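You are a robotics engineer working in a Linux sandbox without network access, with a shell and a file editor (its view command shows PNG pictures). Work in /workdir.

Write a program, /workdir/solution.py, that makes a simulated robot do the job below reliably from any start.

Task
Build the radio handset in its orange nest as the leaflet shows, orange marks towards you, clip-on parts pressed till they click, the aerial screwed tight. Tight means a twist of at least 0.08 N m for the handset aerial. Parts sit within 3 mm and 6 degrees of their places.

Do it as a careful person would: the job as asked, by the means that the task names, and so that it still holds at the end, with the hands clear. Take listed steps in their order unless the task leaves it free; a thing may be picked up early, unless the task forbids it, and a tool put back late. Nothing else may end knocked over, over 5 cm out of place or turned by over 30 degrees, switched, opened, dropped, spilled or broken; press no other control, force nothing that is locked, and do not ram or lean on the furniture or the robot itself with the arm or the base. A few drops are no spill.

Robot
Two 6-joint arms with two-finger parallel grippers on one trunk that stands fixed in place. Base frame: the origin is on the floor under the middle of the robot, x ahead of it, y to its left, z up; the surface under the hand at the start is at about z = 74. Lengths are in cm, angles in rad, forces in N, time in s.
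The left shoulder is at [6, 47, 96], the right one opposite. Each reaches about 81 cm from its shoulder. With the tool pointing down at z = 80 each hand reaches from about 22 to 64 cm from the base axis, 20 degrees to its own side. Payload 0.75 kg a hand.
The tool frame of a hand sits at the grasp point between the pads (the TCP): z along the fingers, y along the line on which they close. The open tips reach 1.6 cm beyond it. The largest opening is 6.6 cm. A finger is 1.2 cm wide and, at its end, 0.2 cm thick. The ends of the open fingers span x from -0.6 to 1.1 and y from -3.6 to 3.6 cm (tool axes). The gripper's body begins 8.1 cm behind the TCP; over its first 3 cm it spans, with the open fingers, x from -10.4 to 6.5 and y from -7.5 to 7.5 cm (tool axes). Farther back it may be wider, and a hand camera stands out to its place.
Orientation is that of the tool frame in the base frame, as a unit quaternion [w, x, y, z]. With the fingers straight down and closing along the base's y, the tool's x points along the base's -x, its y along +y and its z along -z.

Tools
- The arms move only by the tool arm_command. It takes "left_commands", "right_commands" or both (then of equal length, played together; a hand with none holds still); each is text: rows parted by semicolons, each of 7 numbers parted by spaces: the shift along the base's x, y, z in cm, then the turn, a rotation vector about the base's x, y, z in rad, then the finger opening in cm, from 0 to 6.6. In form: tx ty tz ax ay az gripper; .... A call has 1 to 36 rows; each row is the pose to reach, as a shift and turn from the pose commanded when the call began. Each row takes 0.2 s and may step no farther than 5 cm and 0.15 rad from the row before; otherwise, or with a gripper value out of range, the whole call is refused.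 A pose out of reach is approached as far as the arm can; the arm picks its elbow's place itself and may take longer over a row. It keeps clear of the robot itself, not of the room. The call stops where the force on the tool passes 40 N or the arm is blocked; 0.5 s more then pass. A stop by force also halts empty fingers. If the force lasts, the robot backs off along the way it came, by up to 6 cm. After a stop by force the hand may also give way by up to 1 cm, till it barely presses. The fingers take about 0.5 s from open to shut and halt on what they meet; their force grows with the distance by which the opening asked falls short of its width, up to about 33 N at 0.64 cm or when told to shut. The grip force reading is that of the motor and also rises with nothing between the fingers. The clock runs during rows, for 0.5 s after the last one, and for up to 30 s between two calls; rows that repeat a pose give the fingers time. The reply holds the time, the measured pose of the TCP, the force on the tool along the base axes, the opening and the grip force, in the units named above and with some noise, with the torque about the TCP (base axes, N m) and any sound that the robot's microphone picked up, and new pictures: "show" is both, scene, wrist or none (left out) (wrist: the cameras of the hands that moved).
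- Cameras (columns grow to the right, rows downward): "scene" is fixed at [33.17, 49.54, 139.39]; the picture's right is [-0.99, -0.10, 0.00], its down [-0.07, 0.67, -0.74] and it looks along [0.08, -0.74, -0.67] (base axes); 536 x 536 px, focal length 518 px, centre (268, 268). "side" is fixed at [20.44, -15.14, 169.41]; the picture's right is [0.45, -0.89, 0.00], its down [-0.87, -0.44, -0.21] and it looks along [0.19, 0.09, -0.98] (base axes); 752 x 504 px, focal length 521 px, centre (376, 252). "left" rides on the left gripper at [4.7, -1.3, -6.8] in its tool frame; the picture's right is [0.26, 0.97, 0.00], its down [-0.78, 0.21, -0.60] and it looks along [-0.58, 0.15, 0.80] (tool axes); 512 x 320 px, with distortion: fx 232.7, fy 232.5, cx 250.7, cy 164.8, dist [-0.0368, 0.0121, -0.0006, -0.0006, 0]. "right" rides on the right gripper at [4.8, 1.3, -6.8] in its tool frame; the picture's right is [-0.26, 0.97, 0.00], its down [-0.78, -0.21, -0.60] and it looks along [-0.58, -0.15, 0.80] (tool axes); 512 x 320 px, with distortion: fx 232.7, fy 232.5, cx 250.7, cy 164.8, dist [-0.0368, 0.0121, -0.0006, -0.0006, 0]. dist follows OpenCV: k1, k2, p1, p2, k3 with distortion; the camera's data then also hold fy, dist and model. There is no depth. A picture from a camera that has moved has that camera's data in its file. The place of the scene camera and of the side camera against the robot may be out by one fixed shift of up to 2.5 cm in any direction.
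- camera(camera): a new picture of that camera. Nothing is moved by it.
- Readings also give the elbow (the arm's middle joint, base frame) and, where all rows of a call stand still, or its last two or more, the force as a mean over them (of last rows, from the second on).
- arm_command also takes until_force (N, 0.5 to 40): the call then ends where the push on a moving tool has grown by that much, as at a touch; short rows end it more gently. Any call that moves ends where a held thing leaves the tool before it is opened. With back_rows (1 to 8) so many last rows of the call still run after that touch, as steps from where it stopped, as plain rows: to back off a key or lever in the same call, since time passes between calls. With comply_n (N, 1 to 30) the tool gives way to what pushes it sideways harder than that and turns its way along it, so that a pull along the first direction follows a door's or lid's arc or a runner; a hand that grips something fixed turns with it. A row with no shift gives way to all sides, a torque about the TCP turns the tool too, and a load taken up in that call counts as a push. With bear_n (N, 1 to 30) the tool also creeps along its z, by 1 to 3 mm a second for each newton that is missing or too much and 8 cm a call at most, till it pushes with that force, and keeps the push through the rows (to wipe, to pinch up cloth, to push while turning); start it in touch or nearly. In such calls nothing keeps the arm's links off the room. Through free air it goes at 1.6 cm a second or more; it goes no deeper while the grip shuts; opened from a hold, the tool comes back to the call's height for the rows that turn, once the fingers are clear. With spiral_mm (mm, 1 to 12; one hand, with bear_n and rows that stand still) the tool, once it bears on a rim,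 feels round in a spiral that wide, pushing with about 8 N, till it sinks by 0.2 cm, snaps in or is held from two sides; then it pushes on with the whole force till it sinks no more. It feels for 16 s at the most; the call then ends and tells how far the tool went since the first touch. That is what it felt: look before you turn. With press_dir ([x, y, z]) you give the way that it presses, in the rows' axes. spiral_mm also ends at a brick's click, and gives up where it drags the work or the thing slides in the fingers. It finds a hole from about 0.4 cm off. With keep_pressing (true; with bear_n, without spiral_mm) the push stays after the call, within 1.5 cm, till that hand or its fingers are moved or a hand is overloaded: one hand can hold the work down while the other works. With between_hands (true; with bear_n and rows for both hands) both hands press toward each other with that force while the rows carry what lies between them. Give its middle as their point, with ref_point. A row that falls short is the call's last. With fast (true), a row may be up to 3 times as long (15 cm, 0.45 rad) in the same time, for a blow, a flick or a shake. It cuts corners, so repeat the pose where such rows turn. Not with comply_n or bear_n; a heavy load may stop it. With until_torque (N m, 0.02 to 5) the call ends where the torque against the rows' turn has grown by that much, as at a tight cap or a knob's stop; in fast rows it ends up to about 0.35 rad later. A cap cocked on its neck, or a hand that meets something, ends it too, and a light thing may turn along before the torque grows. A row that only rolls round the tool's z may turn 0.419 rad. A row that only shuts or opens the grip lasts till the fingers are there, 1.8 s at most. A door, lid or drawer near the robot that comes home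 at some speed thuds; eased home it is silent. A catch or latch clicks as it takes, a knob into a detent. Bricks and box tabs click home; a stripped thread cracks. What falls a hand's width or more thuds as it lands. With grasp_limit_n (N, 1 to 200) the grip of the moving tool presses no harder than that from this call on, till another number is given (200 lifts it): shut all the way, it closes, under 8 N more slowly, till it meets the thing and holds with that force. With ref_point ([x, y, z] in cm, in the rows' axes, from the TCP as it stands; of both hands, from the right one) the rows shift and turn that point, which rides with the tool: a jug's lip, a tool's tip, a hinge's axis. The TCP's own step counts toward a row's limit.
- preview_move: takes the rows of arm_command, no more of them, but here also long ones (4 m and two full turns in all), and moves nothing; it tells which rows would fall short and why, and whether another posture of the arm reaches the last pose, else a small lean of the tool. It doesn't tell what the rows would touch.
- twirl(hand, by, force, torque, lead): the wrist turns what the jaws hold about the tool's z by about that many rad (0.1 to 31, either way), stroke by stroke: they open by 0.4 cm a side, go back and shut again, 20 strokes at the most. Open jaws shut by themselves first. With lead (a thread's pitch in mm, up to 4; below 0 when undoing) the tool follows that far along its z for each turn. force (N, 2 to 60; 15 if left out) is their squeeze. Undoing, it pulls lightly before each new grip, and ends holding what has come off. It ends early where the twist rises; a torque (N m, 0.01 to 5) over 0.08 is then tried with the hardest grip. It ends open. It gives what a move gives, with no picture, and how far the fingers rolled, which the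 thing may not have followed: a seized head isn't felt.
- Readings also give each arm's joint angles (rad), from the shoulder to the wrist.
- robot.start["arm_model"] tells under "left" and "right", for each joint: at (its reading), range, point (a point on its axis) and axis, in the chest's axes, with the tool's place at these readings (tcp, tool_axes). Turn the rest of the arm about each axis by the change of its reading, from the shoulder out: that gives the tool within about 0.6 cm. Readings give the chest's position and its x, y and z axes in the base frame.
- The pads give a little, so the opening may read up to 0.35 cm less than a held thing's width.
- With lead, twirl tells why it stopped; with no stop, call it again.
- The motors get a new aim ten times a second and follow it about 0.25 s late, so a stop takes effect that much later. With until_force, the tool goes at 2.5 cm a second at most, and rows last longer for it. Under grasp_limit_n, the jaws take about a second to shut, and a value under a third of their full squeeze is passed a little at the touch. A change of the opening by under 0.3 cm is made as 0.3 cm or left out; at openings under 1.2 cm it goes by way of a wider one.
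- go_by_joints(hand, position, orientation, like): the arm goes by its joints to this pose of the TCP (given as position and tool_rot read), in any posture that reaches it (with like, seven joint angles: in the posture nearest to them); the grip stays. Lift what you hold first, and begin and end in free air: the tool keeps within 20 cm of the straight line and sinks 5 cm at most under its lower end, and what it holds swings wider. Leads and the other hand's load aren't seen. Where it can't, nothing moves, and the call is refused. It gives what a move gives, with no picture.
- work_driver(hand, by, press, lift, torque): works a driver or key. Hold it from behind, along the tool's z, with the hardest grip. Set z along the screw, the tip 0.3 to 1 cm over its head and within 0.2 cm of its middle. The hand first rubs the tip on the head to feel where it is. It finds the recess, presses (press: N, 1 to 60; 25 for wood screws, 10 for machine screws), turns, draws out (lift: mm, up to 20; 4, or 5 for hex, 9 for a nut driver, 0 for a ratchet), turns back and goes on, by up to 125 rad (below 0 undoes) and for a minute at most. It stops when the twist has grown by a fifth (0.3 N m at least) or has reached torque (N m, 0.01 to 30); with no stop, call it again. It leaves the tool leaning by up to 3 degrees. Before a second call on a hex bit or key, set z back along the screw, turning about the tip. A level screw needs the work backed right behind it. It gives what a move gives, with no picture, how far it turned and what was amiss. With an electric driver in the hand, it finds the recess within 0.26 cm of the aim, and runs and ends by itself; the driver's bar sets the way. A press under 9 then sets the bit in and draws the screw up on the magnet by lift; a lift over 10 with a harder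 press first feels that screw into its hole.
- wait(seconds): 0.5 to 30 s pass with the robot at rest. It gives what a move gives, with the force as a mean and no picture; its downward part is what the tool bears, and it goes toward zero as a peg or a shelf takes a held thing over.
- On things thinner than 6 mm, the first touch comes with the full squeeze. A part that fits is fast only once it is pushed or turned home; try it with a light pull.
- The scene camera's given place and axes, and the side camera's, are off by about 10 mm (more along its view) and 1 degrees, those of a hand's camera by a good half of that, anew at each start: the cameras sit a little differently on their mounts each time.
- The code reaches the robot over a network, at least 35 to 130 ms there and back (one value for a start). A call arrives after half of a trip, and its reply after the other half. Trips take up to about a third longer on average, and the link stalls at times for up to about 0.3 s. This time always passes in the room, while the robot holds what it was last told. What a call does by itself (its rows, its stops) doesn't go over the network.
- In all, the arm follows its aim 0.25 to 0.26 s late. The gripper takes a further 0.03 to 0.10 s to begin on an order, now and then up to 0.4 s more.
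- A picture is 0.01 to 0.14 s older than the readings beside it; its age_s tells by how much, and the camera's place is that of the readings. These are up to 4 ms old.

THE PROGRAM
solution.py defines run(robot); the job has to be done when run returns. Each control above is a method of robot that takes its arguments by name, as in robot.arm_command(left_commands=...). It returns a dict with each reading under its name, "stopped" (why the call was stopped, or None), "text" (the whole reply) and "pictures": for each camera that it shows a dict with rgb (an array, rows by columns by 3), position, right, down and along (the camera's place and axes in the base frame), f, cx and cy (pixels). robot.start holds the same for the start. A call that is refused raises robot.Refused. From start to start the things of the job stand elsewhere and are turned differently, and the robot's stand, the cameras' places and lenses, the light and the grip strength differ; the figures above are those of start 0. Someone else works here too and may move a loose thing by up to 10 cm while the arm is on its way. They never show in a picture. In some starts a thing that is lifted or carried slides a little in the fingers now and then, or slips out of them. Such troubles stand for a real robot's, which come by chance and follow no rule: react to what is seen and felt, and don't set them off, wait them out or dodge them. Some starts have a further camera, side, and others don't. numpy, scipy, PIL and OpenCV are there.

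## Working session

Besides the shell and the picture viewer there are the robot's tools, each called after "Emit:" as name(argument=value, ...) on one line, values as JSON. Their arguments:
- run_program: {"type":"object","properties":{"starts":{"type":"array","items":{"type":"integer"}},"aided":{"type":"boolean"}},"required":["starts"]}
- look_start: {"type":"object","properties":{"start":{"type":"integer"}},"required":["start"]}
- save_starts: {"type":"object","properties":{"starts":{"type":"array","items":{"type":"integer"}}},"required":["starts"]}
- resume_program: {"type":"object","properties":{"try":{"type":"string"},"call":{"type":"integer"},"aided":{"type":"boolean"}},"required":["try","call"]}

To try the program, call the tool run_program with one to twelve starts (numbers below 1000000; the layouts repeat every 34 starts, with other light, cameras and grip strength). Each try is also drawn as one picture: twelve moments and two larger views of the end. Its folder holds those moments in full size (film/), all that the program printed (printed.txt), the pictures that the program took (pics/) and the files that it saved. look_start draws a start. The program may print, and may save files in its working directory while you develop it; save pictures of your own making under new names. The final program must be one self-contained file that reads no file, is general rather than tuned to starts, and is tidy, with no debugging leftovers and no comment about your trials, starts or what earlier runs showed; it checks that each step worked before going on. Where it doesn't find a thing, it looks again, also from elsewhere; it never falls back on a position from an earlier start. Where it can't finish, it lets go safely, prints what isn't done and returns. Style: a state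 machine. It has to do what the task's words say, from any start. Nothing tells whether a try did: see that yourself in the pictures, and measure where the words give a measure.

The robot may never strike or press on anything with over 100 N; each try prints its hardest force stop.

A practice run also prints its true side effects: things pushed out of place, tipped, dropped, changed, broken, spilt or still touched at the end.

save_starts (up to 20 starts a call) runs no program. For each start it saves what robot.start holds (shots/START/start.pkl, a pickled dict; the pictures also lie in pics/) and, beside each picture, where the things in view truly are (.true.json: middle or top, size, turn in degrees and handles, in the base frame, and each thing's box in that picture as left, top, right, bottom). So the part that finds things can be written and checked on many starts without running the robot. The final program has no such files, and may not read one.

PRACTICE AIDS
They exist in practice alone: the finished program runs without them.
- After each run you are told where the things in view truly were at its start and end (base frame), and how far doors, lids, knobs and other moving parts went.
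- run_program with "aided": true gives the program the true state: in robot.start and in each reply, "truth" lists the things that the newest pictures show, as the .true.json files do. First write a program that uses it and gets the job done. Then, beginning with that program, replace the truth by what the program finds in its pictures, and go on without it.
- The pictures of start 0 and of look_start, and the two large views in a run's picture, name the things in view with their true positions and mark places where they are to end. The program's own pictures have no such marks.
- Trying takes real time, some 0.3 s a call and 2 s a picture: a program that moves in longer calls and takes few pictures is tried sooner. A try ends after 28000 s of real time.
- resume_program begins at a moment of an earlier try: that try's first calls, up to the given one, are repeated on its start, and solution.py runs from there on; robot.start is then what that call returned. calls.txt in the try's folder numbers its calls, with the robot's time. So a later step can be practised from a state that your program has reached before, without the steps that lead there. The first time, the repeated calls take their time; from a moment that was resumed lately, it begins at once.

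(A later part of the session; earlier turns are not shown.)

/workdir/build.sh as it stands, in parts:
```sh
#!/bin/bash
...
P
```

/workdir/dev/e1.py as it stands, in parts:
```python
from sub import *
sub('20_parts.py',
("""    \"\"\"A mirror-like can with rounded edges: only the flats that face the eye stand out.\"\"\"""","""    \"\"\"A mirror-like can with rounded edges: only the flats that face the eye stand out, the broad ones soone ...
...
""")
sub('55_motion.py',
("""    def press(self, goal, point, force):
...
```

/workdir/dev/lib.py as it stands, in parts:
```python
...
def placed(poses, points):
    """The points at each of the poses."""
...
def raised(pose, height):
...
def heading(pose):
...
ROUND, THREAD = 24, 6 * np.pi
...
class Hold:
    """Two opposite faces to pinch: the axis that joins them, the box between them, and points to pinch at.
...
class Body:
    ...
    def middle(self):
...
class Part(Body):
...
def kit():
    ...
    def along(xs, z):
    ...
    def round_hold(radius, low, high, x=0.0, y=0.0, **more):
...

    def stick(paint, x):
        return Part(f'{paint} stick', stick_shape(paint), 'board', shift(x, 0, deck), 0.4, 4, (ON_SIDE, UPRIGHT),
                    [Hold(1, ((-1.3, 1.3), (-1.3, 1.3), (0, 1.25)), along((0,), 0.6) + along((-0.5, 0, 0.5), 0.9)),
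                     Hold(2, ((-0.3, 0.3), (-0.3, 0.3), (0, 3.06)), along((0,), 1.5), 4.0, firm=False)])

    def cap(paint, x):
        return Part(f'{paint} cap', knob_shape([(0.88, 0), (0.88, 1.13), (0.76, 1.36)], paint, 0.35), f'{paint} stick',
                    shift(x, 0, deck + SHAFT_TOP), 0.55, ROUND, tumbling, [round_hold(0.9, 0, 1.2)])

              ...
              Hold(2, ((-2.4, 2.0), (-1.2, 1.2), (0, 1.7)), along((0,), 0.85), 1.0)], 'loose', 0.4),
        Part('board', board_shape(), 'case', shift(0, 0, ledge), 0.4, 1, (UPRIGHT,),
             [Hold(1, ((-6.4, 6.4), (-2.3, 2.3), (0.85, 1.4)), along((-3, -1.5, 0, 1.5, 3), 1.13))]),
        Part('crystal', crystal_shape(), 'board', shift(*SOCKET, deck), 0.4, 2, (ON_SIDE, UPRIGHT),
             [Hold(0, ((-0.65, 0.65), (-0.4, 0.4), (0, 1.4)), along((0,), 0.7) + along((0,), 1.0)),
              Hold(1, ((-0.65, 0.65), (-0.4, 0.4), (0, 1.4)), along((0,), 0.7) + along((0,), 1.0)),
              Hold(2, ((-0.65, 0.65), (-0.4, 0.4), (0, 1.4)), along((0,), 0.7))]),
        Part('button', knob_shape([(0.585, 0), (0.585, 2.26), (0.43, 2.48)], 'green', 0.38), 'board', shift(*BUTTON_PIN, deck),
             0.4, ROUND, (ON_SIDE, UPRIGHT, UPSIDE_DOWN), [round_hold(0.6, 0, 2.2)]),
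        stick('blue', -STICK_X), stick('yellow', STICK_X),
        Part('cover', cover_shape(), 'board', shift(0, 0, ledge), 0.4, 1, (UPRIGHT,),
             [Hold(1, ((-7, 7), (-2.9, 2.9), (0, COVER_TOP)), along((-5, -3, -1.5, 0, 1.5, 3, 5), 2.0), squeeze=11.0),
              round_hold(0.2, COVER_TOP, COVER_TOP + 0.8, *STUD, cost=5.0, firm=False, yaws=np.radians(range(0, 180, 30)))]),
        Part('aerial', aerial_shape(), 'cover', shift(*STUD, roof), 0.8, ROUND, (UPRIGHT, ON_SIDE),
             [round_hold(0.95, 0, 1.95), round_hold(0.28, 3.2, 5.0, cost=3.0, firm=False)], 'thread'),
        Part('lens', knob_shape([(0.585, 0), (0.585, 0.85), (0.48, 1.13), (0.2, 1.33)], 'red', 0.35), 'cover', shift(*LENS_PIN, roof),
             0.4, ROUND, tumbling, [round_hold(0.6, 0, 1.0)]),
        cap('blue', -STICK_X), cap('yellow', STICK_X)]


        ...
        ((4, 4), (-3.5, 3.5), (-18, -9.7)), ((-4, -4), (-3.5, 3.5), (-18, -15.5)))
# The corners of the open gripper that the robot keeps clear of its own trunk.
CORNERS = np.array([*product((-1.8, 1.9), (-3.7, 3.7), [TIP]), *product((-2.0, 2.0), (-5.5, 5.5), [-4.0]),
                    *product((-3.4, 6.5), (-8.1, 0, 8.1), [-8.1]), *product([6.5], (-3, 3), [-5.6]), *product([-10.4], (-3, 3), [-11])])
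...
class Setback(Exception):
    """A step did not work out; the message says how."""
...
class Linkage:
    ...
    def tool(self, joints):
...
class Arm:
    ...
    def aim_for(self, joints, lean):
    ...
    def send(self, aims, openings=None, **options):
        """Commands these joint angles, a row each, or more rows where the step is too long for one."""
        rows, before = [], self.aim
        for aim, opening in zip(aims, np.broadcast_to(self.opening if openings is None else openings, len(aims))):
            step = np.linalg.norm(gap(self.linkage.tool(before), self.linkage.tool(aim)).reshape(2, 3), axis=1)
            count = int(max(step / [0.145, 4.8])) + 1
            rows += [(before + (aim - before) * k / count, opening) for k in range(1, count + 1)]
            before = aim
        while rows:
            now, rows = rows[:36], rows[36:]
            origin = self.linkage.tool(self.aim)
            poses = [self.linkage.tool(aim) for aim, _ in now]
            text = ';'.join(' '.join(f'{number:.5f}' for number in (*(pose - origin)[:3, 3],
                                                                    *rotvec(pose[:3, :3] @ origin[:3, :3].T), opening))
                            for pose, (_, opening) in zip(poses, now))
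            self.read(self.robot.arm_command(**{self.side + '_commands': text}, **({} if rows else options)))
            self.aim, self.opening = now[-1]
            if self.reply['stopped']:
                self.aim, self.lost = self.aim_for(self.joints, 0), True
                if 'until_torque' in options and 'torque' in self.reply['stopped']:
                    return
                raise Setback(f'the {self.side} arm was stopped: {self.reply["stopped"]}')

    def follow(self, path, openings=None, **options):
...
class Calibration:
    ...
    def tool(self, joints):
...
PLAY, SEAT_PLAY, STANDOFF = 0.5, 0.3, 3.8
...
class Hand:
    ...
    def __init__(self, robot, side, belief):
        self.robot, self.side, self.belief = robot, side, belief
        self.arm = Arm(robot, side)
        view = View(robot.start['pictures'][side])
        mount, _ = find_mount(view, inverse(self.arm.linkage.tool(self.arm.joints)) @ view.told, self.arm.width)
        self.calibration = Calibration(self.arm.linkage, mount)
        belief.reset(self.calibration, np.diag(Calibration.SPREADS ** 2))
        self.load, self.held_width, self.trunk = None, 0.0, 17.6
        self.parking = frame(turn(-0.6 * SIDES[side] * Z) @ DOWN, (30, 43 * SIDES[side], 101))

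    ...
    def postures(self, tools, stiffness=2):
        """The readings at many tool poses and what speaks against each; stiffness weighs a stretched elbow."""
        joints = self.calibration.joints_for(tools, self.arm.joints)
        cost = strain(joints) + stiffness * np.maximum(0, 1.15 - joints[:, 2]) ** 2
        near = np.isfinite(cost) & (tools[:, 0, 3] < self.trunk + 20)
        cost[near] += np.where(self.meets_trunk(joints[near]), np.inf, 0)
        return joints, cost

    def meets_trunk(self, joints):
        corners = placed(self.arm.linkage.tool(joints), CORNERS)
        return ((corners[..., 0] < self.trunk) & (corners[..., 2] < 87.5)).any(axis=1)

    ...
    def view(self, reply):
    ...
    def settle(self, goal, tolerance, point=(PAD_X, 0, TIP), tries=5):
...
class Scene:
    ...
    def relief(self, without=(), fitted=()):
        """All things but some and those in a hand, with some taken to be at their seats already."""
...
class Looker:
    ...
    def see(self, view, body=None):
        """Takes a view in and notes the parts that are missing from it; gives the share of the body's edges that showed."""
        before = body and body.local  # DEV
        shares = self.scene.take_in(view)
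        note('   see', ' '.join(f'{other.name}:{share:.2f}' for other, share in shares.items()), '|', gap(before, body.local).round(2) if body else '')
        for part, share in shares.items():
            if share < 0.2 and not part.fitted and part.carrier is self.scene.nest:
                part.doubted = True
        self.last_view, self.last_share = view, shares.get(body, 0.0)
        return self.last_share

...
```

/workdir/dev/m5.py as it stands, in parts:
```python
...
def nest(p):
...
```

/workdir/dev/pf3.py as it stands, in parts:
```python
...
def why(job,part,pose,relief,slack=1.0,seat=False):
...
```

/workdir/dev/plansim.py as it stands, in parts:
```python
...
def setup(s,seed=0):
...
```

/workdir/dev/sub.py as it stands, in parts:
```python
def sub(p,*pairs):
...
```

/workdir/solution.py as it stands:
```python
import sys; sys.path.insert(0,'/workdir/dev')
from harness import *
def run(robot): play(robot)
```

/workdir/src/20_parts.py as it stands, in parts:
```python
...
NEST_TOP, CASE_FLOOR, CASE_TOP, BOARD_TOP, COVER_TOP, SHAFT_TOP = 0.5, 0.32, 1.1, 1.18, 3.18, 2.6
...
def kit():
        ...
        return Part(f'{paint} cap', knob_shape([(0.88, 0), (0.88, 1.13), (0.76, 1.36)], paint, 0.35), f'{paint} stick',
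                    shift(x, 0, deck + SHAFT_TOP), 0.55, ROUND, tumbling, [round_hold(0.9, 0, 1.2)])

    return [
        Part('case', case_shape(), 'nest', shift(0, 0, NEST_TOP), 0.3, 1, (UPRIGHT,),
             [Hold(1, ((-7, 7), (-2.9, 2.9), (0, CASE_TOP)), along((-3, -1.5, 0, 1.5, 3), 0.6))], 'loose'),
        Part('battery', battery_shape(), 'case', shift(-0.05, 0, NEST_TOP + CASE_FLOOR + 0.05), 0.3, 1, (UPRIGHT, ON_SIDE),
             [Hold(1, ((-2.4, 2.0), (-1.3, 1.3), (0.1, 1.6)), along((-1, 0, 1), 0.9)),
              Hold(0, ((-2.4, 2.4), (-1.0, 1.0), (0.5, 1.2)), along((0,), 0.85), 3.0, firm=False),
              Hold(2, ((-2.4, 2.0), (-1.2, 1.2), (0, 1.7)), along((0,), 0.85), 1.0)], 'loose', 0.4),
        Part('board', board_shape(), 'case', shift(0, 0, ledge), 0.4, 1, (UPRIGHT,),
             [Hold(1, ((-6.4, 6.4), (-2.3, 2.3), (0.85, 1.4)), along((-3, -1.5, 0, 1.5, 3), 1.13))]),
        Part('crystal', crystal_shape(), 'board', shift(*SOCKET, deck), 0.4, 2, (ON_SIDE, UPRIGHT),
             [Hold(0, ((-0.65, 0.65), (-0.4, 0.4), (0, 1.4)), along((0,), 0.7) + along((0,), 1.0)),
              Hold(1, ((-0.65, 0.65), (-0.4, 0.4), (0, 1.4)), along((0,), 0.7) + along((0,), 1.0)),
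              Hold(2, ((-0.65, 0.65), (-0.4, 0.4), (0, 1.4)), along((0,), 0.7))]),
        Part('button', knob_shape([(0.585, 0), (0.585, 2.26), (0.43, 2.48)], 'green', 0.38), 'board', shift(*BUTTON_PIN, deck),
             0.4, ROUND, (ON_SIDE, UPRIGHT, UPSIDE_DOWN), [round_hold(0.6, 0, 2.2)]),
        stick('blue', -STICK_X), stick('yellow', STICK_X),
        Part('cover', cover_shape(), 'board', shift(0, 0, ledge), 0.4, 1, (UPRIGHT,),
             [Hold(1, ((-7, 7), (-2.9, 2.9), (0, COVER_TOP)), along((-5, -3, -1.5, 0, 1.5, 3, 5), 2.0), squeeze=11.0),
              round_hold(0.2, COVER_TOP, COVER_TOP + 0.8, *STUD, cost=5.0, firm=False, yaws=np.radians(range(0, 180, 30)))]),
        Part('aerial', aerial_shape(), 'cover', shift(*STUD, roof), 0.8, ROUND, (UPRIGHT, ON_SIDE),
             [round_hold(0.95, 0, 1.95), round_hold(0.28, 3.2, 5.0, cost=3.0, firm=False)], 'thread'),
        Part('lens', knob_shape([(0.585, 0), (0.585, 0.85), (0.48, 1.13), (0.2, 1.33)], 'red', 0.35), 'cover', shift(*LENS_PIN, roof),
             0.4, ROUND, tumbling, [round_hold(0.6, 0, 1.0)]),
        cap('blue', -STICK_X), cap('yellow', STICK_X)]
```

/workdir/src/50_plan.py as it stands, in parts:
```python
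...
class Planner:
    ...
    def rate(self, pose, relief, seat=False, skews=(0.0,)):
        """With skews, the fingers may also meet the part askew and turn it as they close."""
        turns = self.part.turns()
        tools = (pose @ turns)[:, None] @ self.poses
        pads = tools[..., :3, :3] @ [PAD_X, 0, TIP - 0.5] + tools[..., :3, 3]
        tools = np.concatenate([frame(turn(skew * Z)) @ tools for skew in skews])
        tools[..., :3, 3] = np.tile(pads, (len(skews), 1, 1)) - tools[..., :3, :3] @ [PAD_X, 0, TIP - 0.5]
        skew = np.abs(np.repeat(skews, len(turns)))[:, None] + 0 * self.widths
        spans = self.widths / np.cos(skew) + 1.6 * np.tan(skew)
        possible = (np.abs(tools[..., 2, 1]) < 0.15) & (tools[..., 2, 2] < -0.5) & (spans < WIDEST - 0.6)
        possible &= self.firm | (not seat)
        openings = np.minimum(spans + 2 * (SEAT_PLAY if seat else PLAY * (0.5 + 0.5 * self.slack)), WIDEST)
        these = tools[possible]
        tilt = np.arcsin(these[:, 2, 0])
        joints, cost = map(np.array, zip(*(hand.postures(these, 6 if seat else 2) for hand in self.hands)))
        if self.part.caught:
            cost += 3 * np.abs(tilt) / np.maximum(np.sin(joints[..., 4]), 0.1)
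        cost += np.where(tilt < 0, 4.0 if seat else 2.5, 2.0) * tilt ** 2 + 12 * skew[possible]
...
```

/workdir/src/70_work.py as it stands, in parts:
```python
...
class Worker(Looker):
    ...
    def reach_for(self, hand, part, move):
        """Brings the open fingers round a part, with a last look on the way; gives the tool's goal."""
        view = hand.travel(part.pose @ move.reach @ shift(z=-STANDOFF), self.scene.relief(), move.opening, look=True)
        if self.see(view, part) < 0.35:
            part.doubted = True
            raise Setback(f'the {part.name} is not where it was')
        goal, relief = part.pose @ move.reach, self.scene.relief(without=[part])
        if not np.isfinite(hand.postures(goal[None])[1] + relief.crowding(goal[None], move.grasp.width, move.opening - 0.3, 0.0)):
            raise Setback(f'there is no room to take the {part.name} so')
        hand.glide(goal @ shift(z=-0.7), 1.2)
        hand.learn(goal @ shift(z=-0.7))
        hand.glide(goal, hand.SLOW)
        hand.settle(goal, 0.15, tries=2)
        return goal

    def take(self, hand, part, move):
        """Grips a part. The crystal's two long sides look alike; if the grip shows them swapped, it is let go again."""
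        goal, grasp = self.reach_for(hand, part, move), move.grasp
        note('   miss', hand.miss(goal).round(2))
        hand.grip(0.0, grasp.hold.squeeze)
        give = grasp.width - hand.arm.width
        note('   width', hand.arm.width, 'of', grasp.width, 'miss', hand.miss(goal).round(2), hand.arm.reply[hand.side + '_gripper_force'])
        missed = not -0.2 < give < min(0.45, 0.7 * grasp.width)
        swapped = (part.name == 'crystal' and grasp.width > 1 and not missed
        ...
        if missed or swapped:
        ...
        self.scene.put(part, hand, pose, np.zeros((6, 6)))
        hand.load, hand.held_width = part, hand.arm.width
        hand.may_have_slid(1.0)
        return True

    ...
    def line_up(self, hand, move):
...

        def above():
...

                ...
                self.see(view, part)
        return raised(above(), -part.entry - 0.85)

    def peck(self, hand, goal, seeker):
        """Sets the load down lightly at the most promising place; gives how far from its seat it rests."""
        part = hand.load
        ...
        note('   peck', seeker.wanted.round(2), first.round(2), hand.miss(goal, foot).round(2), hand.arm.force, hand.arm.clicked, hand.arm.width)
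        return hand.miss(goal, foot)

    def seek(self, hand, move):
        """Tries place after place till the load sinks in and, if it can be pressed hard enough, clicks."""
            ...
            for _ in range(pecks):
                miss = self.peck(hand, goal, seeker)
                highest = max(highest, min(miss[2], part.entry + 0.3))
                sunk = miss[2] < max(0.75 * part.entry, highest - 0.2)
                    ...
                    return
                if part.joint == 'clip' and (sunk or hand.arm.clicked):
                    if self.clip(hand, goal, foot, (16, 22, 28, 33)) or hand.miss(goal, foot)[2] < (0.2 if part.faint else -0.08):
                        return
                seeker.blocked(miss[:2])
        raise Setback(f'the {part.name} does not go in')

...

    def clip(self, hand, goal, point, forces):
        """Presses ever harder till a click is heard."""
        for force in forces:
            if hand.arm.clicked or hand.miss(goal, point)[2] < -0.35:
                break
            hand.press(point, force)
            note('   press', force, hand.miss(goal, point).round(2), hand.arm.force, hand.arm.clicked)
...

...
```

```bash
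cd /workdir/dev; cat plansim.py pf3.py
```

```text
from common import *
import lib,os
class FR:
    def __init__(s,k): s.start=pickle.load(open(f'/workdir/shots/{k}/start.pkl','rb'))
def setup(s,seed=0):
    w=Worker(FR(s));sc=w.scene;rng=np.random.default_rng(s+100*seed)
    OFF=shift(*eval(os.environ.get('OFF','0,0,0')));sc.nest.local=OFF@frame(turn(-np.pi/2*Z),(*NESTS[s][:2],74));T={NAMES[n]:t for n,t in truth(s).items() if n in NAMES}
    for p in sc.parts:
        P=tpose(T[p.name])
        if p.name=='button' or 'stick' in p.name: P=spun(P,rng.uniform(0,6.28),np.array(T[p.name]['centre'])) if seed else P
        if seed: P=shift(*rng.normal(0,.12,2))@P
        sc.lay(p,OFF@P);p.last_seen=p.middle
    for h in w.hands.values(): h.arm.joints=h.joints_for(frame(DOWN,(40,15*SIDES[h.side],85)))
    return w
def sim(s,seed=0):
    w=setup(s,seed);sc=w.scene;F=Foreman(sc,w.hands);out=[];t=time.time();N=Counter()
    for k in range(45):
        if not F.loose(): break
        p,ch=F.next_moves({q for q in sc.parts if N[q]>3});N[p]+=1
        if not ch: out.append('FAIL:'+p.name);break
        m=ch[0];ab=''.join(x[:3] for x in p.name.split())[:6]
        if len(ch)==1 and p.joint=='thread' and not p.caught: p.local=p.seat.copy();p.caught=True;continue
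        if len(ch)==1: p.local=p.seat.copy();p.fitted=True
        else: sc.lay(p,m.target)
        if m.cost>6 or len(ch)>1 and p is not F.loose()[0] or len(ch)>2 or not m.grasp.hold.firm: out.append('%s%s%s%d'%(ab,'' if len(ch)==1 else '>' if p is F.loose()[0] else '*','' if m.grasp.hold.firm else '!',m.cost))
    print(s,os.environ.get('OFF',''),'n=%d %ds'%(k,time.time()-t),' '.join(out),flush=True)
if __name__=='__main__':
    for s in sys.argv[2:]: sim(int(s),int(sys.argv[1]))
# pf3.py RUN ck part : why no grasp
from rv import *
def why(job,part,pose,relief,slack=1.0,seat=False):
    hands=list(job.worker.hands.values());pl=Planner(part,hands,slack)
    r=pl.rate(pose,relief,seat=seat,skews=(0.,) if seat else SKEWS);print('best by hand',(r.costs+pl.costs).min(axis=1).round(1),'n',np.isfinite(r.costs).sum(axis=1))
    tools=((pose@part.turns())[:,None]@pl.poses);W=np.broadcast_to(pl.widths,tools.shape[:2]);ok=(np.abs(tools[...,2,1])<.15)&(tools[...,2,2]<-.5);tools=tools[ok];W=W[ok]
    for h in hands:
        q,c=h.postures(tools,2);f=np.isfinite(c);print(h.side,'reachable',f.sum(),'of',len(f))
        seen=set()
        for k in np.argsort(c):
            if not f[k]: break
            key=(round(np.degrees(np.arcsin(tools[k][2,0]))),round(np.degrees(heading(tools[k]))/30))
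            if key in seen: continue
            seen.add(key)
            same=[j for j in np.flatnonzero(f) if (round(np.degrees(np.arcsin(tools[j][2,0]))),round(np.degrees(heading(tools[j]))/30))==key and W[j]==W[k]]
            R=np.array([relief.headroom(tools[same],p,m[0]*slack) for p,m in zip(gripper_points(round(W[k],1),round(min(W[k]+1,6.6),1)),CLEARANCES)]).T
            j=(R-[m[1]*slack for m in CLEARANCES]).min(axis=1).argmax()
            P=apply(tools[same[j]],gripper_points(round(W[k],1),round(min(W[k]+1,6.6),1))[2]);w=(P[:,2]-relief.height(P,.9*slack)).argmin()
            print('  tilt,head',key,'cost %.1f'%c[same[j]],'room',R[j].round(1),'worst body pt',apply(inverse(tools[same[j]]),P[w]).round(1),P[w].round(1))
            if len(seen)>7: break
if __name__=='__main__':
    job=fix(ck(sys.argv[1],int(sys.argv[2])));p=job.scene.named[sys.argv[3]];sc=job.scene;print(p.middle,np.degrees(heading(p.pose)),'nest',sc.nest.middle)
    sl=float(sys.argv[4]) if len(sys.argv)>4 else 1.
    print('source');why(job,p,p.pose,sc.relief(without=[p]),sl)
    print('seat');why(job,p,sc.seat_of(p),sc.relief(without=[p]),sl,True)
```

```bash
cd /workdir/dev; cat sub.py; cat > e3.py <<'P'
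from sub import *
sub('40_arm',('''            if self.reply['stopped']:
                self.aim, self.lost = self.aim_for(self.joints, 0), True
                if 'until_torque' in options and 'torque' in self.reply['stopped']:
                    return
                raise Setback(f'the {self.side} arm was stopped: {self.reply["stopped"]}')
''','''            if why := self.reply['stopped'] or 'out of reach' * (f'{self.side} hand out of reach' in self.reply['text']):
                self.aim, self.lost = self.aim_for(self.joints, 0), True
                if 'until_torque' in options and 'torque' in why:
                    return
                raise Setback(f'the {self.side} arm was stopped: {why}')
'''))
sub('55_motion',('''        corners = placed(self.arm.linkage.tool(joints), CORNERS)
''','''        """Whether the gripper comes too near the trunk, there or at its standoff."""
        corners = placed(self.arm.linkage.tool(joints), np.vstack([CORNERS, CORNERS - STANDOFF * Z]))
'''),
('''        self.load, self.held_width, self.trunk = None, 0.0, 17.6
''','''        self.load, self.held_width, self.load_shares = None, 0.0, []
'''),
('''self.trunk + 20''','''TRUNK[0] + 24'''),
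('''(corners[..., 0] < self.trunk) & (corners[..., 2] < 87.5)''','''(corners[..., 0] < TRUNK[0]) & (corners[..., 2] < TRUNK[1])'''))
sub('35_hand',('''# The corners of the open gripper that the robot keeps clear of its own trunk.
''','''# How far forward and up the robot keeps clear of its own trunk, and the corners of the open gripper that count for that.
TRUNK = (17.6, 87.5)
'''))
sub('68_look',('''        self.last_view, self.last_share = view, shares.get(body, 0.0)
''','''        if view.hand.load in shares:
            view.hand.load_shares.append(shares[view.hand.load])
        self.last_view, self.last_share = view, shares.get(body, 0.0)
'''))
sub('70_work',('''        hand.settle(goal, 0.15, tries=2)
''','''        hand.settle(goal, 0.15, tries=2)
        if np.linalg.norm(hand.miss(goal)) > 0.7:
            hand.arm.lost, part.sure = True, False
            raise Setback(f'the fingers do not get round the {part.name}')
'''),
('''        hand.load, hand.held_width = part, hand.arm.width
''','''        hand.load, hand.held_width, hand.load_shares = part, hand.arm.width, []
'''),
('''        return raised(above(), -part.entry - 0.85)
''','''        if len(hand.load_shares) > 1 and max(hand.load_shares) < 0.4 and len(part.mishaps) < 4 and not part.faint:
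            raise Setback(f'the {part.name} does not lie in the fingers as it should')
        return raised(above(), -part.entry - 0.85)
'''),
('''gives how far from its seat it rests."""''','''gives how far from its seat it rests, and how far it slid."""'''),
('''        return hand.miss(goal, foot)

''','''        miss = hand.miss(goal, foot)
        return miss, np.linalg.norm((miss - first)[:2])

'''),
('''                miss = self.peck(hand, goal, seeker)
''','''                miss, slide = self.peck(hand, goal, seeker)
'''),
('''(sunk or hand.arm.clicked):
                    if self.clip(hand, goal, foot, (16, 22, 28, 33)) or hand.miss(goal, foot)[2] < (0.2 if part.faint else -0.08):
                        return
''','''(sunk and slide < 0.32 or hand.arm.clicked):
                    if self.clip(hand, goal, foot, (16, 22, 28, 33), 0.3):
                        return
                    end = hand.miss(goal, foot)
                    if end[2] < (0.2 if part.faint else -0.08) and np.linalg.norm((end - miss)[:2]) < 0.4:
                        return
'''),
('''    def clip(self, hand, goal, point, forces):
        """Presses ever harder till a click is heard."""
        for force in forces:
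            if hand.arm.clicked or hand.miss(goal, point)[2] < -0.35:
                break
''','''    def clip(self, hand, goal, point, forces, most_slide=np.inf):
        """Presses ever harder till a click is heard, unless the point goes too deep or slides off."""
        start = hand.miss(goal, point)
        for force in forces:
            miss = hand.miss(goal, point)
            if hand.arm.clicked or miss[2] < -0.35 or np.linalg.norm((miss - start)[:2]) > most_slide:
                break
'''))
sub('20_parts',('''0.55, ROUND, tumbling, [round_hold(0.9, 0, 1.2)])''','''0.46, ROUND, tumbling, [round_hold(0.9, 0, 1.2), end_hold(0.55, 1.36)])'''),
('''[round_hold(0.6, 0, 2.2)]''','''[round_hold(0.6, 0, 2.2), end_hold(0.35, 2.48)]'''),
('''[round_hold(0.6, 0, 1.0)]''','''[round_hold(0.6, 0, 1.0), end_hold(0.3, 1.33)]'''),
('''                     Hold(2, ((-0.3, 0.3), (-0.3, 0.3), (0, 3.06)), along((0,), 1.5), 4.0, firm=False)])
''','''                     end_hold(0.3, 3.06)])
'''),
('''    def stick(paint, x):
''','''    def end_hold(half, length):
        return Hold(2, ((-half, half), (-half, half), (0, length)), along((0,), length / 2), 4.0, firm=False)

    def stick(paint, x):
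'''))
P
python3 e3.py; cd ..; ./build.sh dev; cd dev; python3 ins.py "case|battery|board|crystal|button|stick|cover" 049 044 2>&1 | cut -c1-170 | grep "P[0-9-]*~[2-9][0-9]\|(2[5-9])\|([3-9][0-9])"; grep -h "^   peck" ../runs/04[4-9]*/notes.txt | python3 -c "
import sys,re,numpy as np
S=[]
for l in sys.stdin:
    v=[np.array(x.split(),float) for x in re.findall(r'\[([^\]]*)\]',l)]
    S.append((np.hypot(*(v[2]-v[1])[:2]),v[1][2],v[2][2]))
S=np.array(S);print(len(S));print(S[np.argsort(-S[:,0])[:14]].round(2))"
```

```text
def sub(p,*pairs):
    p='/workdir/src/'+p if not p.startswith('/') else p
    s=open(p).read()
    for a,b in pairs:
        assert s.count(a)==1,(p,a,s.count(a))
        s=s.replace(a,b)
    open(p,'w').write(s)
def cut(p,a,b,new=''):
    p='/workdir/src/'+p if not p.startswith('/') else p
    s=open(p).read();assert s.count(a)==1,(a,s.count(a));i=s.index(a);j=s.index(b,i+1) if b else len(s)
    open(p,'w').write(s[:i]+new+s[j:])
049 107 board  74,73    47/42(35) 45/40(10) 42/15(7) P11~2 P-2~2*
049 128 crysta          98/46(19) 89/45(1) 94/39(11) 94/11(12) P-17~30 P-17~36 P-16~37 P-18~35
049 128 crysta          94/49(27) 82/47(26) 97/46(4) 95/46(1) 91/46(7) 73/46(35) 94/44(11)
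049 128 crysta 76       94/42(12) 99/39(8) 56/38(45) 62/38(21) 78/37(23) 64/33(6)
049 130 crysta 65       59/57(27) 54/46(11) 34/17(15) P15~1 P4~3 P-4~4 P-6~4
049 130 cover  68,84    50/-2(19) P-6~8 P-15~13 P-21~16 P-58~23
044  76 case   72,69,72 84/81(7) 78/69(5) 82/50(24) 66/67(14) 66/66(9) 65/65(2) 63/62(34) 27/5(20)
044  76 crysta 55       63/51(18) 48/29(5) P28~3 P13~4 P-46~25
044  76 crysta          72/54(20) 57/54(16) 72/53(14) ..12.. 82/79(25) 76/73(20) 52/48(9) P39~6*
044  84 button 99,62,99 62/62(11) 63/62(26) 63/63(4) ..21.. 61/60(11) 61/61(9) 61/61(13) 61/61(7)
251
[[1.15 0.95 0.33]
 [1.01 0.92 0.42]
 [0.97 0.86 0.34]
 [0.96 0.94 0.44]
 [0.96 0.84 0.32]
 [0.96 0.94 0.49]
 [0.96 0.79 0.36]
 [0.93 0.91 0.46]
 [0.91 0.82 0.47]
 [0.9  0.95 0.46]
 [0.89 0.97 0.46]
 [0.89 0.88 0.34]
 [0.82 0.85 0.44]
 [0.8  0.73 0.46]]Traceback (most recent call last):
  File "/workdir/dev/e3.py", line 2, in <module>
    sub('40_arm',('''            if self.reply['stopped']:
    ~~~^^^^^^^^^^^^^^^^^^^^^^^^^^^^^^^^^^^^^^^^^^^^^^^^^^^
                    self.aim, self.lost = self.aim_for(self.joints, 0), True
                    ^^^^^^^^^^^^^^^^^^^^^^^^^^^^^^^^^^^^^^^^^^^^^^^^^^^^^^^^
    ...<7 lines>...
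                    raise Setback(f'the {self.side} arm was stopped: {why}')
                    ^^^^^^^^^^^^^^^^^^^^^^^^^^^^^^^^^^^^^^^^^^^^^^^^^^^^^^^^
    '''))
    ^^^^^
  File "/workdir/dev/sub.py", line 3, in sub
    s=open(p).read()
      ~~~~^^^
FileNotFoundError: [Errno 2] No such file or directory: '/workdir/src/40_arm'
```

```bash
cd /workdir/dev; sed -i -E "s/^sub\('([0-9]+_[a-z]+)'/sub('\1.py'/" e3.py; python3 e3.py; cd ..; ./build.sh dev; cd dev; grep -h "^   peck" $(ls ../runs/04[4-9]*/notes.txt | grep -v start128) | python3 -c "
import sys,re,numpy as np
S=[]
for l in sys.stdin:
    v=[np.array(x.split(),float) for x in re.findall(r'\[([^\]]*)\]',l)]
    S.append((np.hypot(*(v[2]-v[1])[:2]),v[1][2],v[2][2]))
S=np.array(S);print(len(S));print(S[np.argsort(-S[:,0])[:8]].round(2))"; grep -n "trunk" ../src/*.py; cat ../src/65_find.py
```

```text
223
[[ 0.41  0.37 -0.45]
 [ 0.38  0.86  0.61]
 [ 0.32  0.36 -0.32]
 [ 0.26  0.82  0.5 ]
 [ 0.25  0.33  0.02]
 [ 0.22  0.39 -0.  ]
 [ 0.21  0.5  -0.02]
 [ 0.21  0.32  0.01]]
../src/35_hand.py:13:# How far forward and up the robot keeps clear of its own trunk, and the corners of the open gripper that count for that.
../src/55_motion.py:53:        cost[near] += np.where(self.meets_trunk(joints[near]), np.inf, 0)
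../src/55_motion.py:56:    def meets_trunk(self, joints):
../src/55_motion.py:57:        """Whether the gripper comes too near the trunk, there or at its standoff."""
../src/55_motion.py:120:            if relief.headroom(tools, points, 1.5).min() > 1.5 and not self.meets_trunk(over[1:-1]).any():
# ---------------------------------------------------------------- finding things

# What gives a thing away from above: its paint, the height and half width of the spot, and the spot's place on it.
TELLS = {'nest': ('orange', NEST_TOP, 4.4, (0, 0, NEST_TOP)), 'cover': ('dark', COVER_TOP, 1.0, (STICK_X, 0, COVER_TOP)),
         'case': ('dark', 0.8, 3.2, (0, 0, 0.8)), 'board': ('green', 1.2, 2.8, (0, 0, BOARD_TOP)),
         'battery': ('orange', 1.2, 1.6, (-0.2, 0, 0.85)), 'blue stick': ('blue', 1.5, 1.0, (0, 0, 0.6)),
         'yellow stick': ('yellow', 1.5, 1.0, (0, 0, 0.6)), 'aerial': ('dark', 1.2, 1.0, (0, 0, 1.1)),
         'blue cap': ('blue', 0.8, 0.9, (0, 0, 0.7)), 'yellow cap': ('yellow', 0.8, 0.9, (0, 0, 0.7)),
         'button': ('green', 0.7, 0.8, (0, 0, 1.2)), 'lens': ('red', 0.7, 0.6, (0, 0, 0.65)),
         'crystal': ('edgy', 0.6, 0.7, (0, 0, 0.7))}


def detail(seen):
    """How much a picture tells of points at these places in the camera's axes."""
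    return np.minimum(25 / np.linalg.norm(seen, axis=-1), 1.6) ** 4


@dataclass
class Sighting:
    """A pose at which a thing may be, how much speaks for it (0 to 1), and how much less for any other."""
    pose: np.ndarray
    merit: float = 0.0
    lead: float = 0.0


class Finder:
    """Searches pictures for things, on a chart of the table."""

    CELL = 0.25
    CHART = np.stack(np.meshgrid(np.arange(16, 80, CELL), np.arange(-50, 48, CELL), [0.0]), -1)[:, :, 0]

    def __init__(self, scene):
        self.scene = scene

    def region(self, centre=(46, 0), radius=60):
        """The cells within a radius of a point, on the bench round the nest."""
        near = np.linalg.norm(self.CHART[..., :2] - centre[:2], axis=-1) < radius
        if self.scene.nest.known:
            x, y, _ = np.moveaxis(self.CHART - self.scene.nest.middle, -1, 0)
            near &= (x > -21) & (x < 24) & (y > -33) & (y < 35.5)
        return near

    def sharpness(self, view, height, obstacles, step=1):
        """The chart's pixels in a view, and how sharply it shows each cell; nil where one of the obstacles is in the way."""
        seen = apply(inverse(view.pose), self.CHART[::step, ::step] + (self.scene.level + height) * Z)
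        pixels, taken = view.project(seen), np.zeros_like(view.blocked)
        for other in obstacles:
            if apply(view.sees(other), other.shape.hull)[:, 2].min() > 0.5:
                cv2.fillConvexPoly(taken, silhouette(view, other.shape, view.sees(other)), 1)
        free = view.shows(pixels) & (seen[..., 2] > 2) & (view.sample(pixels, cv2.dilate(taken, np.ones((7, 7)))) == 0)
        return pixels, (free * detail(seen)).astype(np.float32)

    def seeds(self, views, body, region, most, base=0.0):
        """Places that have the body's paint and about its size in all views that show them, and how well each stands out."""
        paint, height, size, _ = TELLS[body.name]
        total = weight = 0
        for view in views:
            if paint == 'edgy':
                xx, _, yy = view.slopes[0]
                layer = np.minimum(np.sqrt(xx + yy) / 0.05, 1)[FARTHEST:-FARTHEST, FARTHEST:-FARTHEST] * view.paints[..., 0]
            else:
                layer = np.ascontiguousarray(view.paints[..., PAINTS.index(paint)])
            obstacles = [other for other in self.scene.others(view, body) if not (other.fitted and base > 0.4)]
            pixels, sharp = self.sharpness(view, base + height, obstacles)
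            total, weight = total + sharp * view.sample(pixels, layer), weight + sharp
        inner, outer = (cv2.GaussianBlur(total / (weight + 0.05), (0, 0), k * size / self.CELL) for k in (0.7, 1.6))
        response = inner - 1.3 * outer
        if paint == 'edgy':
            response = inner - 0.8 * cv2.dilate(inner, cv2.circle(np.zeros((19, 19), np.uint8), (9, 9), 9, 1))
        peaks = (response >= cv2.dilate(response, np.ones((int(2 * size / self.CELL) | 1,) * 2))) & region
        peaks &= response > max(0.05, 0.3 * response[peaks].max(initial=0))
        order = np.argsort(-response[peaks])[:most]
        return self.CHART[peaks][order] + (self.scene.level + base + height) * Z, response[peaks][order]

    def judge(self, view, body, pose, screens, place=0.25):
        """The best match of a thing that rests at about this pose in the camera's axes, and its merit by edges and paint."""
        cov = spreads(pose, view.pose[:3, :3].T, (0.025, 0.025, 0.1), (place, place, 0.2), body.shape.centre)
        if not self.scene.nest.known:
            cov += self.scene.belief.hand_spread(view, pose)
        match = self.scene.fit_near(view, body, pose, cov, screens)
        paint = paint_agreement(view, body.shape, match.pose, screens)
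        right_way = (lettering(view, match.pose) if body.name == 'battery'
                     else bore(view, body.shape, match.pose) if body.symmetry == ROUND and body.joint == 'clip' else 0.0)
        return match, match.share * (0.8 if paint is None else 0.2 + 0.8 * paint) * (1 + 0.3 * min(right_way, 0))

    def scan(self, view, body, seed, base=0.0):
        """The best matches of a body that rests in any of its ways with its tell at about the seed."""
        _, _, size, spot = TELLS[body.name]
        scale, floor = view.focal[0] / np.linalg.norm(seed - view.pose[:3, 3]), (self.scene.level + base) * Z
        back, tried = inverse(view.pose), []
        screens = self.scene.screens(view, body, back @ body.resting(np.eye(3), seed * [1, 1, 0] + floor))
        for rest in body.rests:
            radius = np.linalg.norm(((body.shape.hull - spot) @ rest.T)[:, :2], axis=1).max()
            turns = body.symmetry if abs(rest[2, 2]) > 0.9 else 1
            count = 1 if turns == ROUND else max(3, int(np.ceil(max(16, 1.3 * radius * scale) / turns)))
            for k in range(count):
                pose = body.resting(turn(2 * np.pi * k / count / turns * Z) @ rest, floor)
                pose = shift(*(seed - apply(pose, spot))[:2]) @ pose
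                score, pose = slide_search(view, body.shape, back @ pose, 0.9 * size * scale + 3, screens)
                tried.append((score + 0.3 * (paint_agreement(view, body.shape, pose, screens) or 0), pose))
        tried.sort(key=lambda entry: -entry[0])
        poses = [pose for score, pose in tried[:4] if score > tried[0][0] - 0.15]
        return sorted((self.judge(view, body, pose, screens) for pose in poses), key=lambda entry: -entry[1])

    def clearest(self, views, body, pose):
        """The views that show a body at this pose, the clearest first, each with its weight and what stands in front."""
        shown = []
        for view in views:
            seen = inverse(view.pose) @ pose
            corners = apply(seen, body.shape.hull)
            if corners[:, 2].min() > 2 and view.shows(view.project(corners)).any():
                screens = self.scene.screens(view, body, seen)
                free = view.shows(view.project(corners))
                for screen, place in screens:
                    free &= ~screen.hides(inverse(place)[:3, 3], apply(inverse(place), corners))
                weight = free.mean() ** 2 * (25 / max(np.linalg.norm(corners.mean(axis=0)), 15)) ** 3
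                shown += [(weight, view, screens)] if weight > 0.05 else []
        return sorted(shown, key=lambda entry: -entry[0])

    def weigh(self, views, body, pose):
        """What the clearest views make of a body at about this pose."""
        shown = self.clearest(views, body, pose)[:4]
        judged = [(weight, view, *self.judge(view, body, inverse(view.pose) @ pose, screens, 0.35)) for weight, view, screens in shown]
        if not judged:
            return Sighting(pose)
        _, view, match, _ = max(judged, key=lambda entry: entry[0] * entry[3] ** 4)
        merit = sum(entry[0] * entry[3] for entry in judged) / (sum(entry[0] for entry in judged) + 0.05)
        usual = abs(pose[2, 2] - body.rests[0][2, 2]) < 0.5
        return Sighting(view.pose @ match.pose, merit * (1.0 if usual else 0.9))

    def compare(self, views, body, poses):
        """The best of these poses and their half turns, with its lead over the others."""
        distinct = []
        for pose in poses:
            turned = pose @ body.about_middle(UPSIDE_DOWN) if body.symmetry == ROUND else spun(pose, np.pi, apply(pose, body.shape.centre))
            for pose in (pose, turned):
                if len(distinct) < 6 and not any(body.alike(pose, other) for other in distinct):
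                    distinct.append(pose)
        best, *others = sorted((self.weigh(views, body, pose) for pose in distinct), key=lambda sighting: -sighting.merit)
        best.lead = best.merit - max((other.merit for other in others if not body.alike(other.pose, best.pose)), default=0)
        return best

    def find(self, views, part, region, base=0.0):
        """The likeliest pose of a part that lies within the region, on a surface this high."""
        best = Sighting(np.eye(4))
        for seed, response in zip(*self.seeds(views, part, region, 5, base)):
            trust = min(response / 0.45, 1.1) if part.faint else 1.0
            if best.merit > 0.6 * trust:
                break
            upright = part.resting(np.eye(3), seed * [1, 1, 0] + (self.scene.level + base) * Z)
            found = [(merit, view.pose @ match.pose) for _, view, _ in self.clearest(views, part, upright)[:2]
                     for match, merit in self.scan(view, part, seed, base)[:3] if merit > 0.25]
            if found:
                sighting = self.compare(views, part, [pose for _, pose in sorted(found, key=lambda entry: -entry[0])])
                sighting.merit *= trust
                best = max(best, sighting, key=lambda sighting: sighting.merit)
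        return best

    def lack(self, views, region):
        """Points on the bare parts of the region, and by how much the views fall short of showing each sharply."""
        points, lack = self.CHART[::8, ::8] + (self.scene.level + 0.4) * Z, region[::8, ::8] * 1.0
        for view in views:
            lack -= np.minimum(self.sharpness(view, 0.4, self.scene.others(view, None), 8)[1], 0.8)
        for body in self.scene.named.values():
            if body.known:
                lack[body.shape.holds(apply(inverse(body.pose), points), grow=1.2)] = 0
        return points[lack > 0], lack[lack > 0]

    def find_nest(self, view):
        """Takes the nest from a view; tells whether it showed it."""
        nest, belief = self.scene.nest, self.scene.belief
        found = [entry for seed in self.seeds([view], nest, self.region(radius=32), 2)[0] for entry in self.scan(view, nest, seed)]
        match, merit = max(found, key=lambda entry: entry[1] * entry[0].count, default=(None, 0))
        if merit < 0.55 or match.count < 110:
            return False
        pose = view.pose @ match.pose
        yaw = wrapped(2 * heading(pose) + np.pi) / 2 - np.pi / 2
        nest.local = frame(turn(yaw * Z), [*pose[:2, 3], TABLE])
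        belief.reset(nest, np.diag(np.square([1e-4, 1e-4, 0.15, 3, 3, 0.5])))
        pose = match.pose @ frame(turn(np.pi * round(wrapped(yaw - heading(pose)) / np.pi) * Z))
        belief.absorb(view, nest, refine(view, nest.shape, pose, view.sees(nest), np.linalg.inv(belief.spread(view, nest))))
        return True
```

```bash
cd /workdir/dev; export OPENBLAS_NUM_THREADS=1; (OFF=0.8,0,0.3 timeout 560 python3 plansim.py 1 3 10 5 23 27 > ../tmp/ps1.txt 2>&1 &) ; OFF=0.8,0,0.3 timeout 560 python3 plansim.py 1 20 7 11 14 15 17 > ../tmp/ps2.txt 2>&1; sleep 5; cat ../tmp/ps1.txt ../tmp/ps2.txt
```

```text
3 0.8,0,0.3 n=10 33s boa7 cry7 FAIL:cover
10 0.8,0,0.3 n=21 78s aer*2 bat*!16 blucap*5 boa6 cry8 but>15 yelsti8 aer8
5 0.8,0,0.3 n=15 28s cas6 cry8 blusti6 cov>!9 aer9 blucap6
23 0.8,0,0.3 n=16 36s cry10 but6 cov>!18 aer8
20 0.8,0,0.3 n=18 54s but*19 cry7 blusti>9
7 0.8,0,0.3 n=16 40s cry7
11 0.8,0,0.3 n=13 16s cry7 but6 cov8
14 0.8,0,0.3 n=13 17s cry7 blusti7 cov7
15 0.8,0,0.3 n=15 26s cry8 blusti6
17 0.8,0,0.3 n=14 21s cry7 but6 blusti6
```

```bash
cd /workdir/dev; export OPENBLAS_NUM_THREADS=1; cat ../tmp/ps1.txt | tail -1; cat > q3.py <<'P'
from plansim import *
from pf3 import why
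s=int(sys.argv[1]);name=sys.argv[2];w=setup(s,1);sc=w.scene;p=sc.named[name]
for q in sc.parts:
    print(q.name,q.middle.round(1),round(np.degrees(heading(q.pose))))
for q in sc.parts[:sc.parts.index(p)]: q.local=q.seat.copy();q.fitted=True
print('nest',sc.nest.middle)
class J: worker=w
why(J,p,p.pose,sc.relief(without=[p]),0.3)
P
OFF=0.8,0,0.3 python3 q3.py 3 cover; ls ../shots/3/pics
```

```text
23 0.8,0,0.3 n=16 36s cry10 but6 cov>!18 aer8
case [40.6  2.4 75. ] 30
battery [43.3 14.5 75.1] -24
board [57.4 25.1 75.1] 177
crystal [ 40.6 -12.1  74.7] 89
button [45.5 31.8 74.9] 80
blue stick [46.7 -6.7 75.6] 114
yellow stick [ 45.6 -13.   75.6] 142
cover [64.6  1.2 76.3] -79
aerial [ 56.6 -12.5  78.7] -81
lens [50.1 19.3 75. ] -117
blue cap [ 35.9 -11.9  75. ] -19
yellow cap [ 45.2 -19.2  75. ] -111
nest [52.682  6.974 74.685]
best by hand [inf inf] n [0 0]
left reachable 0 of 1353
right reachable 0 of 1353
000_left.json
000_left.png
000_left.true.json
000_right.json
000_right.png
000_right.true.json
000_scene.json
000_scene.png
000_scene.true.json
000_side.json
000_side.png
000_side.true.json
```

View /workdir/shots/3/pics/000_scene.png

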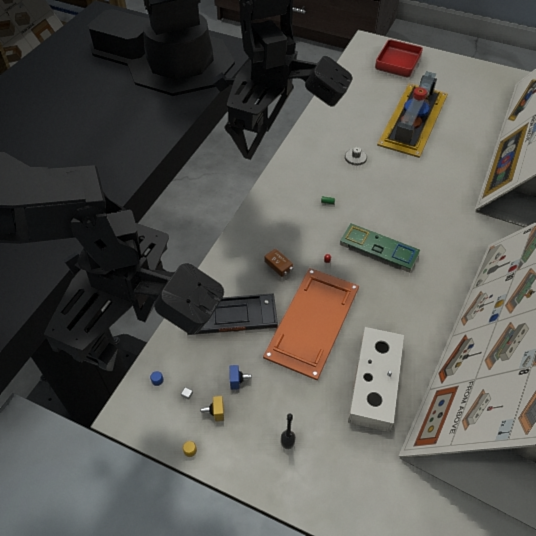

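```bash
cd /workdir/dev; export OPENBLAS_NUM_THREADS=1; cat > e3.py <<'P'
from sub import *
sub('50_plan.py',('(tools[..., 2, 2] < -0.5) & (spans','(tools[..., 2, 2] < -0.45) & (spans'))
sub('20_parts.py',('''along((-5, -3, -1.5, 0, 1.5, 3, 5), 2.0), squeeze=11.0),
''','''along((-5, -3, -1.5, 0, 1.5, 3, 5), 2.0), squeeze=11.0),
              Hold(1, ((-7, 7), (-2.9, 2.9), (0, COVER_TOP)), along((-6.2, 6.2), 2.4), 4.0, firm=False),
'''),
('''along((0,), 0.85), 3.0, firm=False),''','''[(0, y, 0.9) for y in (-0.55, 0, 0.55)], 3.0, firm=False),'''))
P
python3 e3.py; cd ..; ./build.sh dev; cd dev; (for o in 0.8,0,0.3 1.3,0,0.4; do OFF=$o timeout 280 python3 plansim.py 1 3 23; done > ../tmp/ps1.txt 2>&1 &) ; for o in 0.8,0,0.3 1.3,0,0.4; do OFF=$o timeout 280 python3 plansim.py 1 10 27; done > ../tmp/ps2.txt 2>&1; sleep 5; cat ../tmp/ps1.txt ../tmp/ps2.txt
```

```text
3 0.8,0,0.3 n=10 32s boa7 cry7 FAIL:cover
23 0.8,0,0.3 n=16 48s cry10 but6 cov>!18 aer8
3 1.3,0,0.4 n=11 34s cry7 FAIL:cover
23 1.3,0,0.4 n=16 43s cry10 but6 cov>!18 aer8
10 0.8,0,0.3 n=21 89s aer*2 bat*!16 blucap*5 boa6 cry8 but>15 yelsti8 aer8
27 0.8,0,0.3 n=16 32s bat6 cry9 but8 blusti8 cov>!14 aer9 blucap6
10 1.3,0,0.4 n=20 73s aer*2 bat*!16 blucap*6 boa6 cry8 but>17 blusti7 yelsti8 aer8
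27 1.3,0,0.4 n=18 36s cov*!14 cas6 bat6 cry7 but9 aer10 blucap7
```

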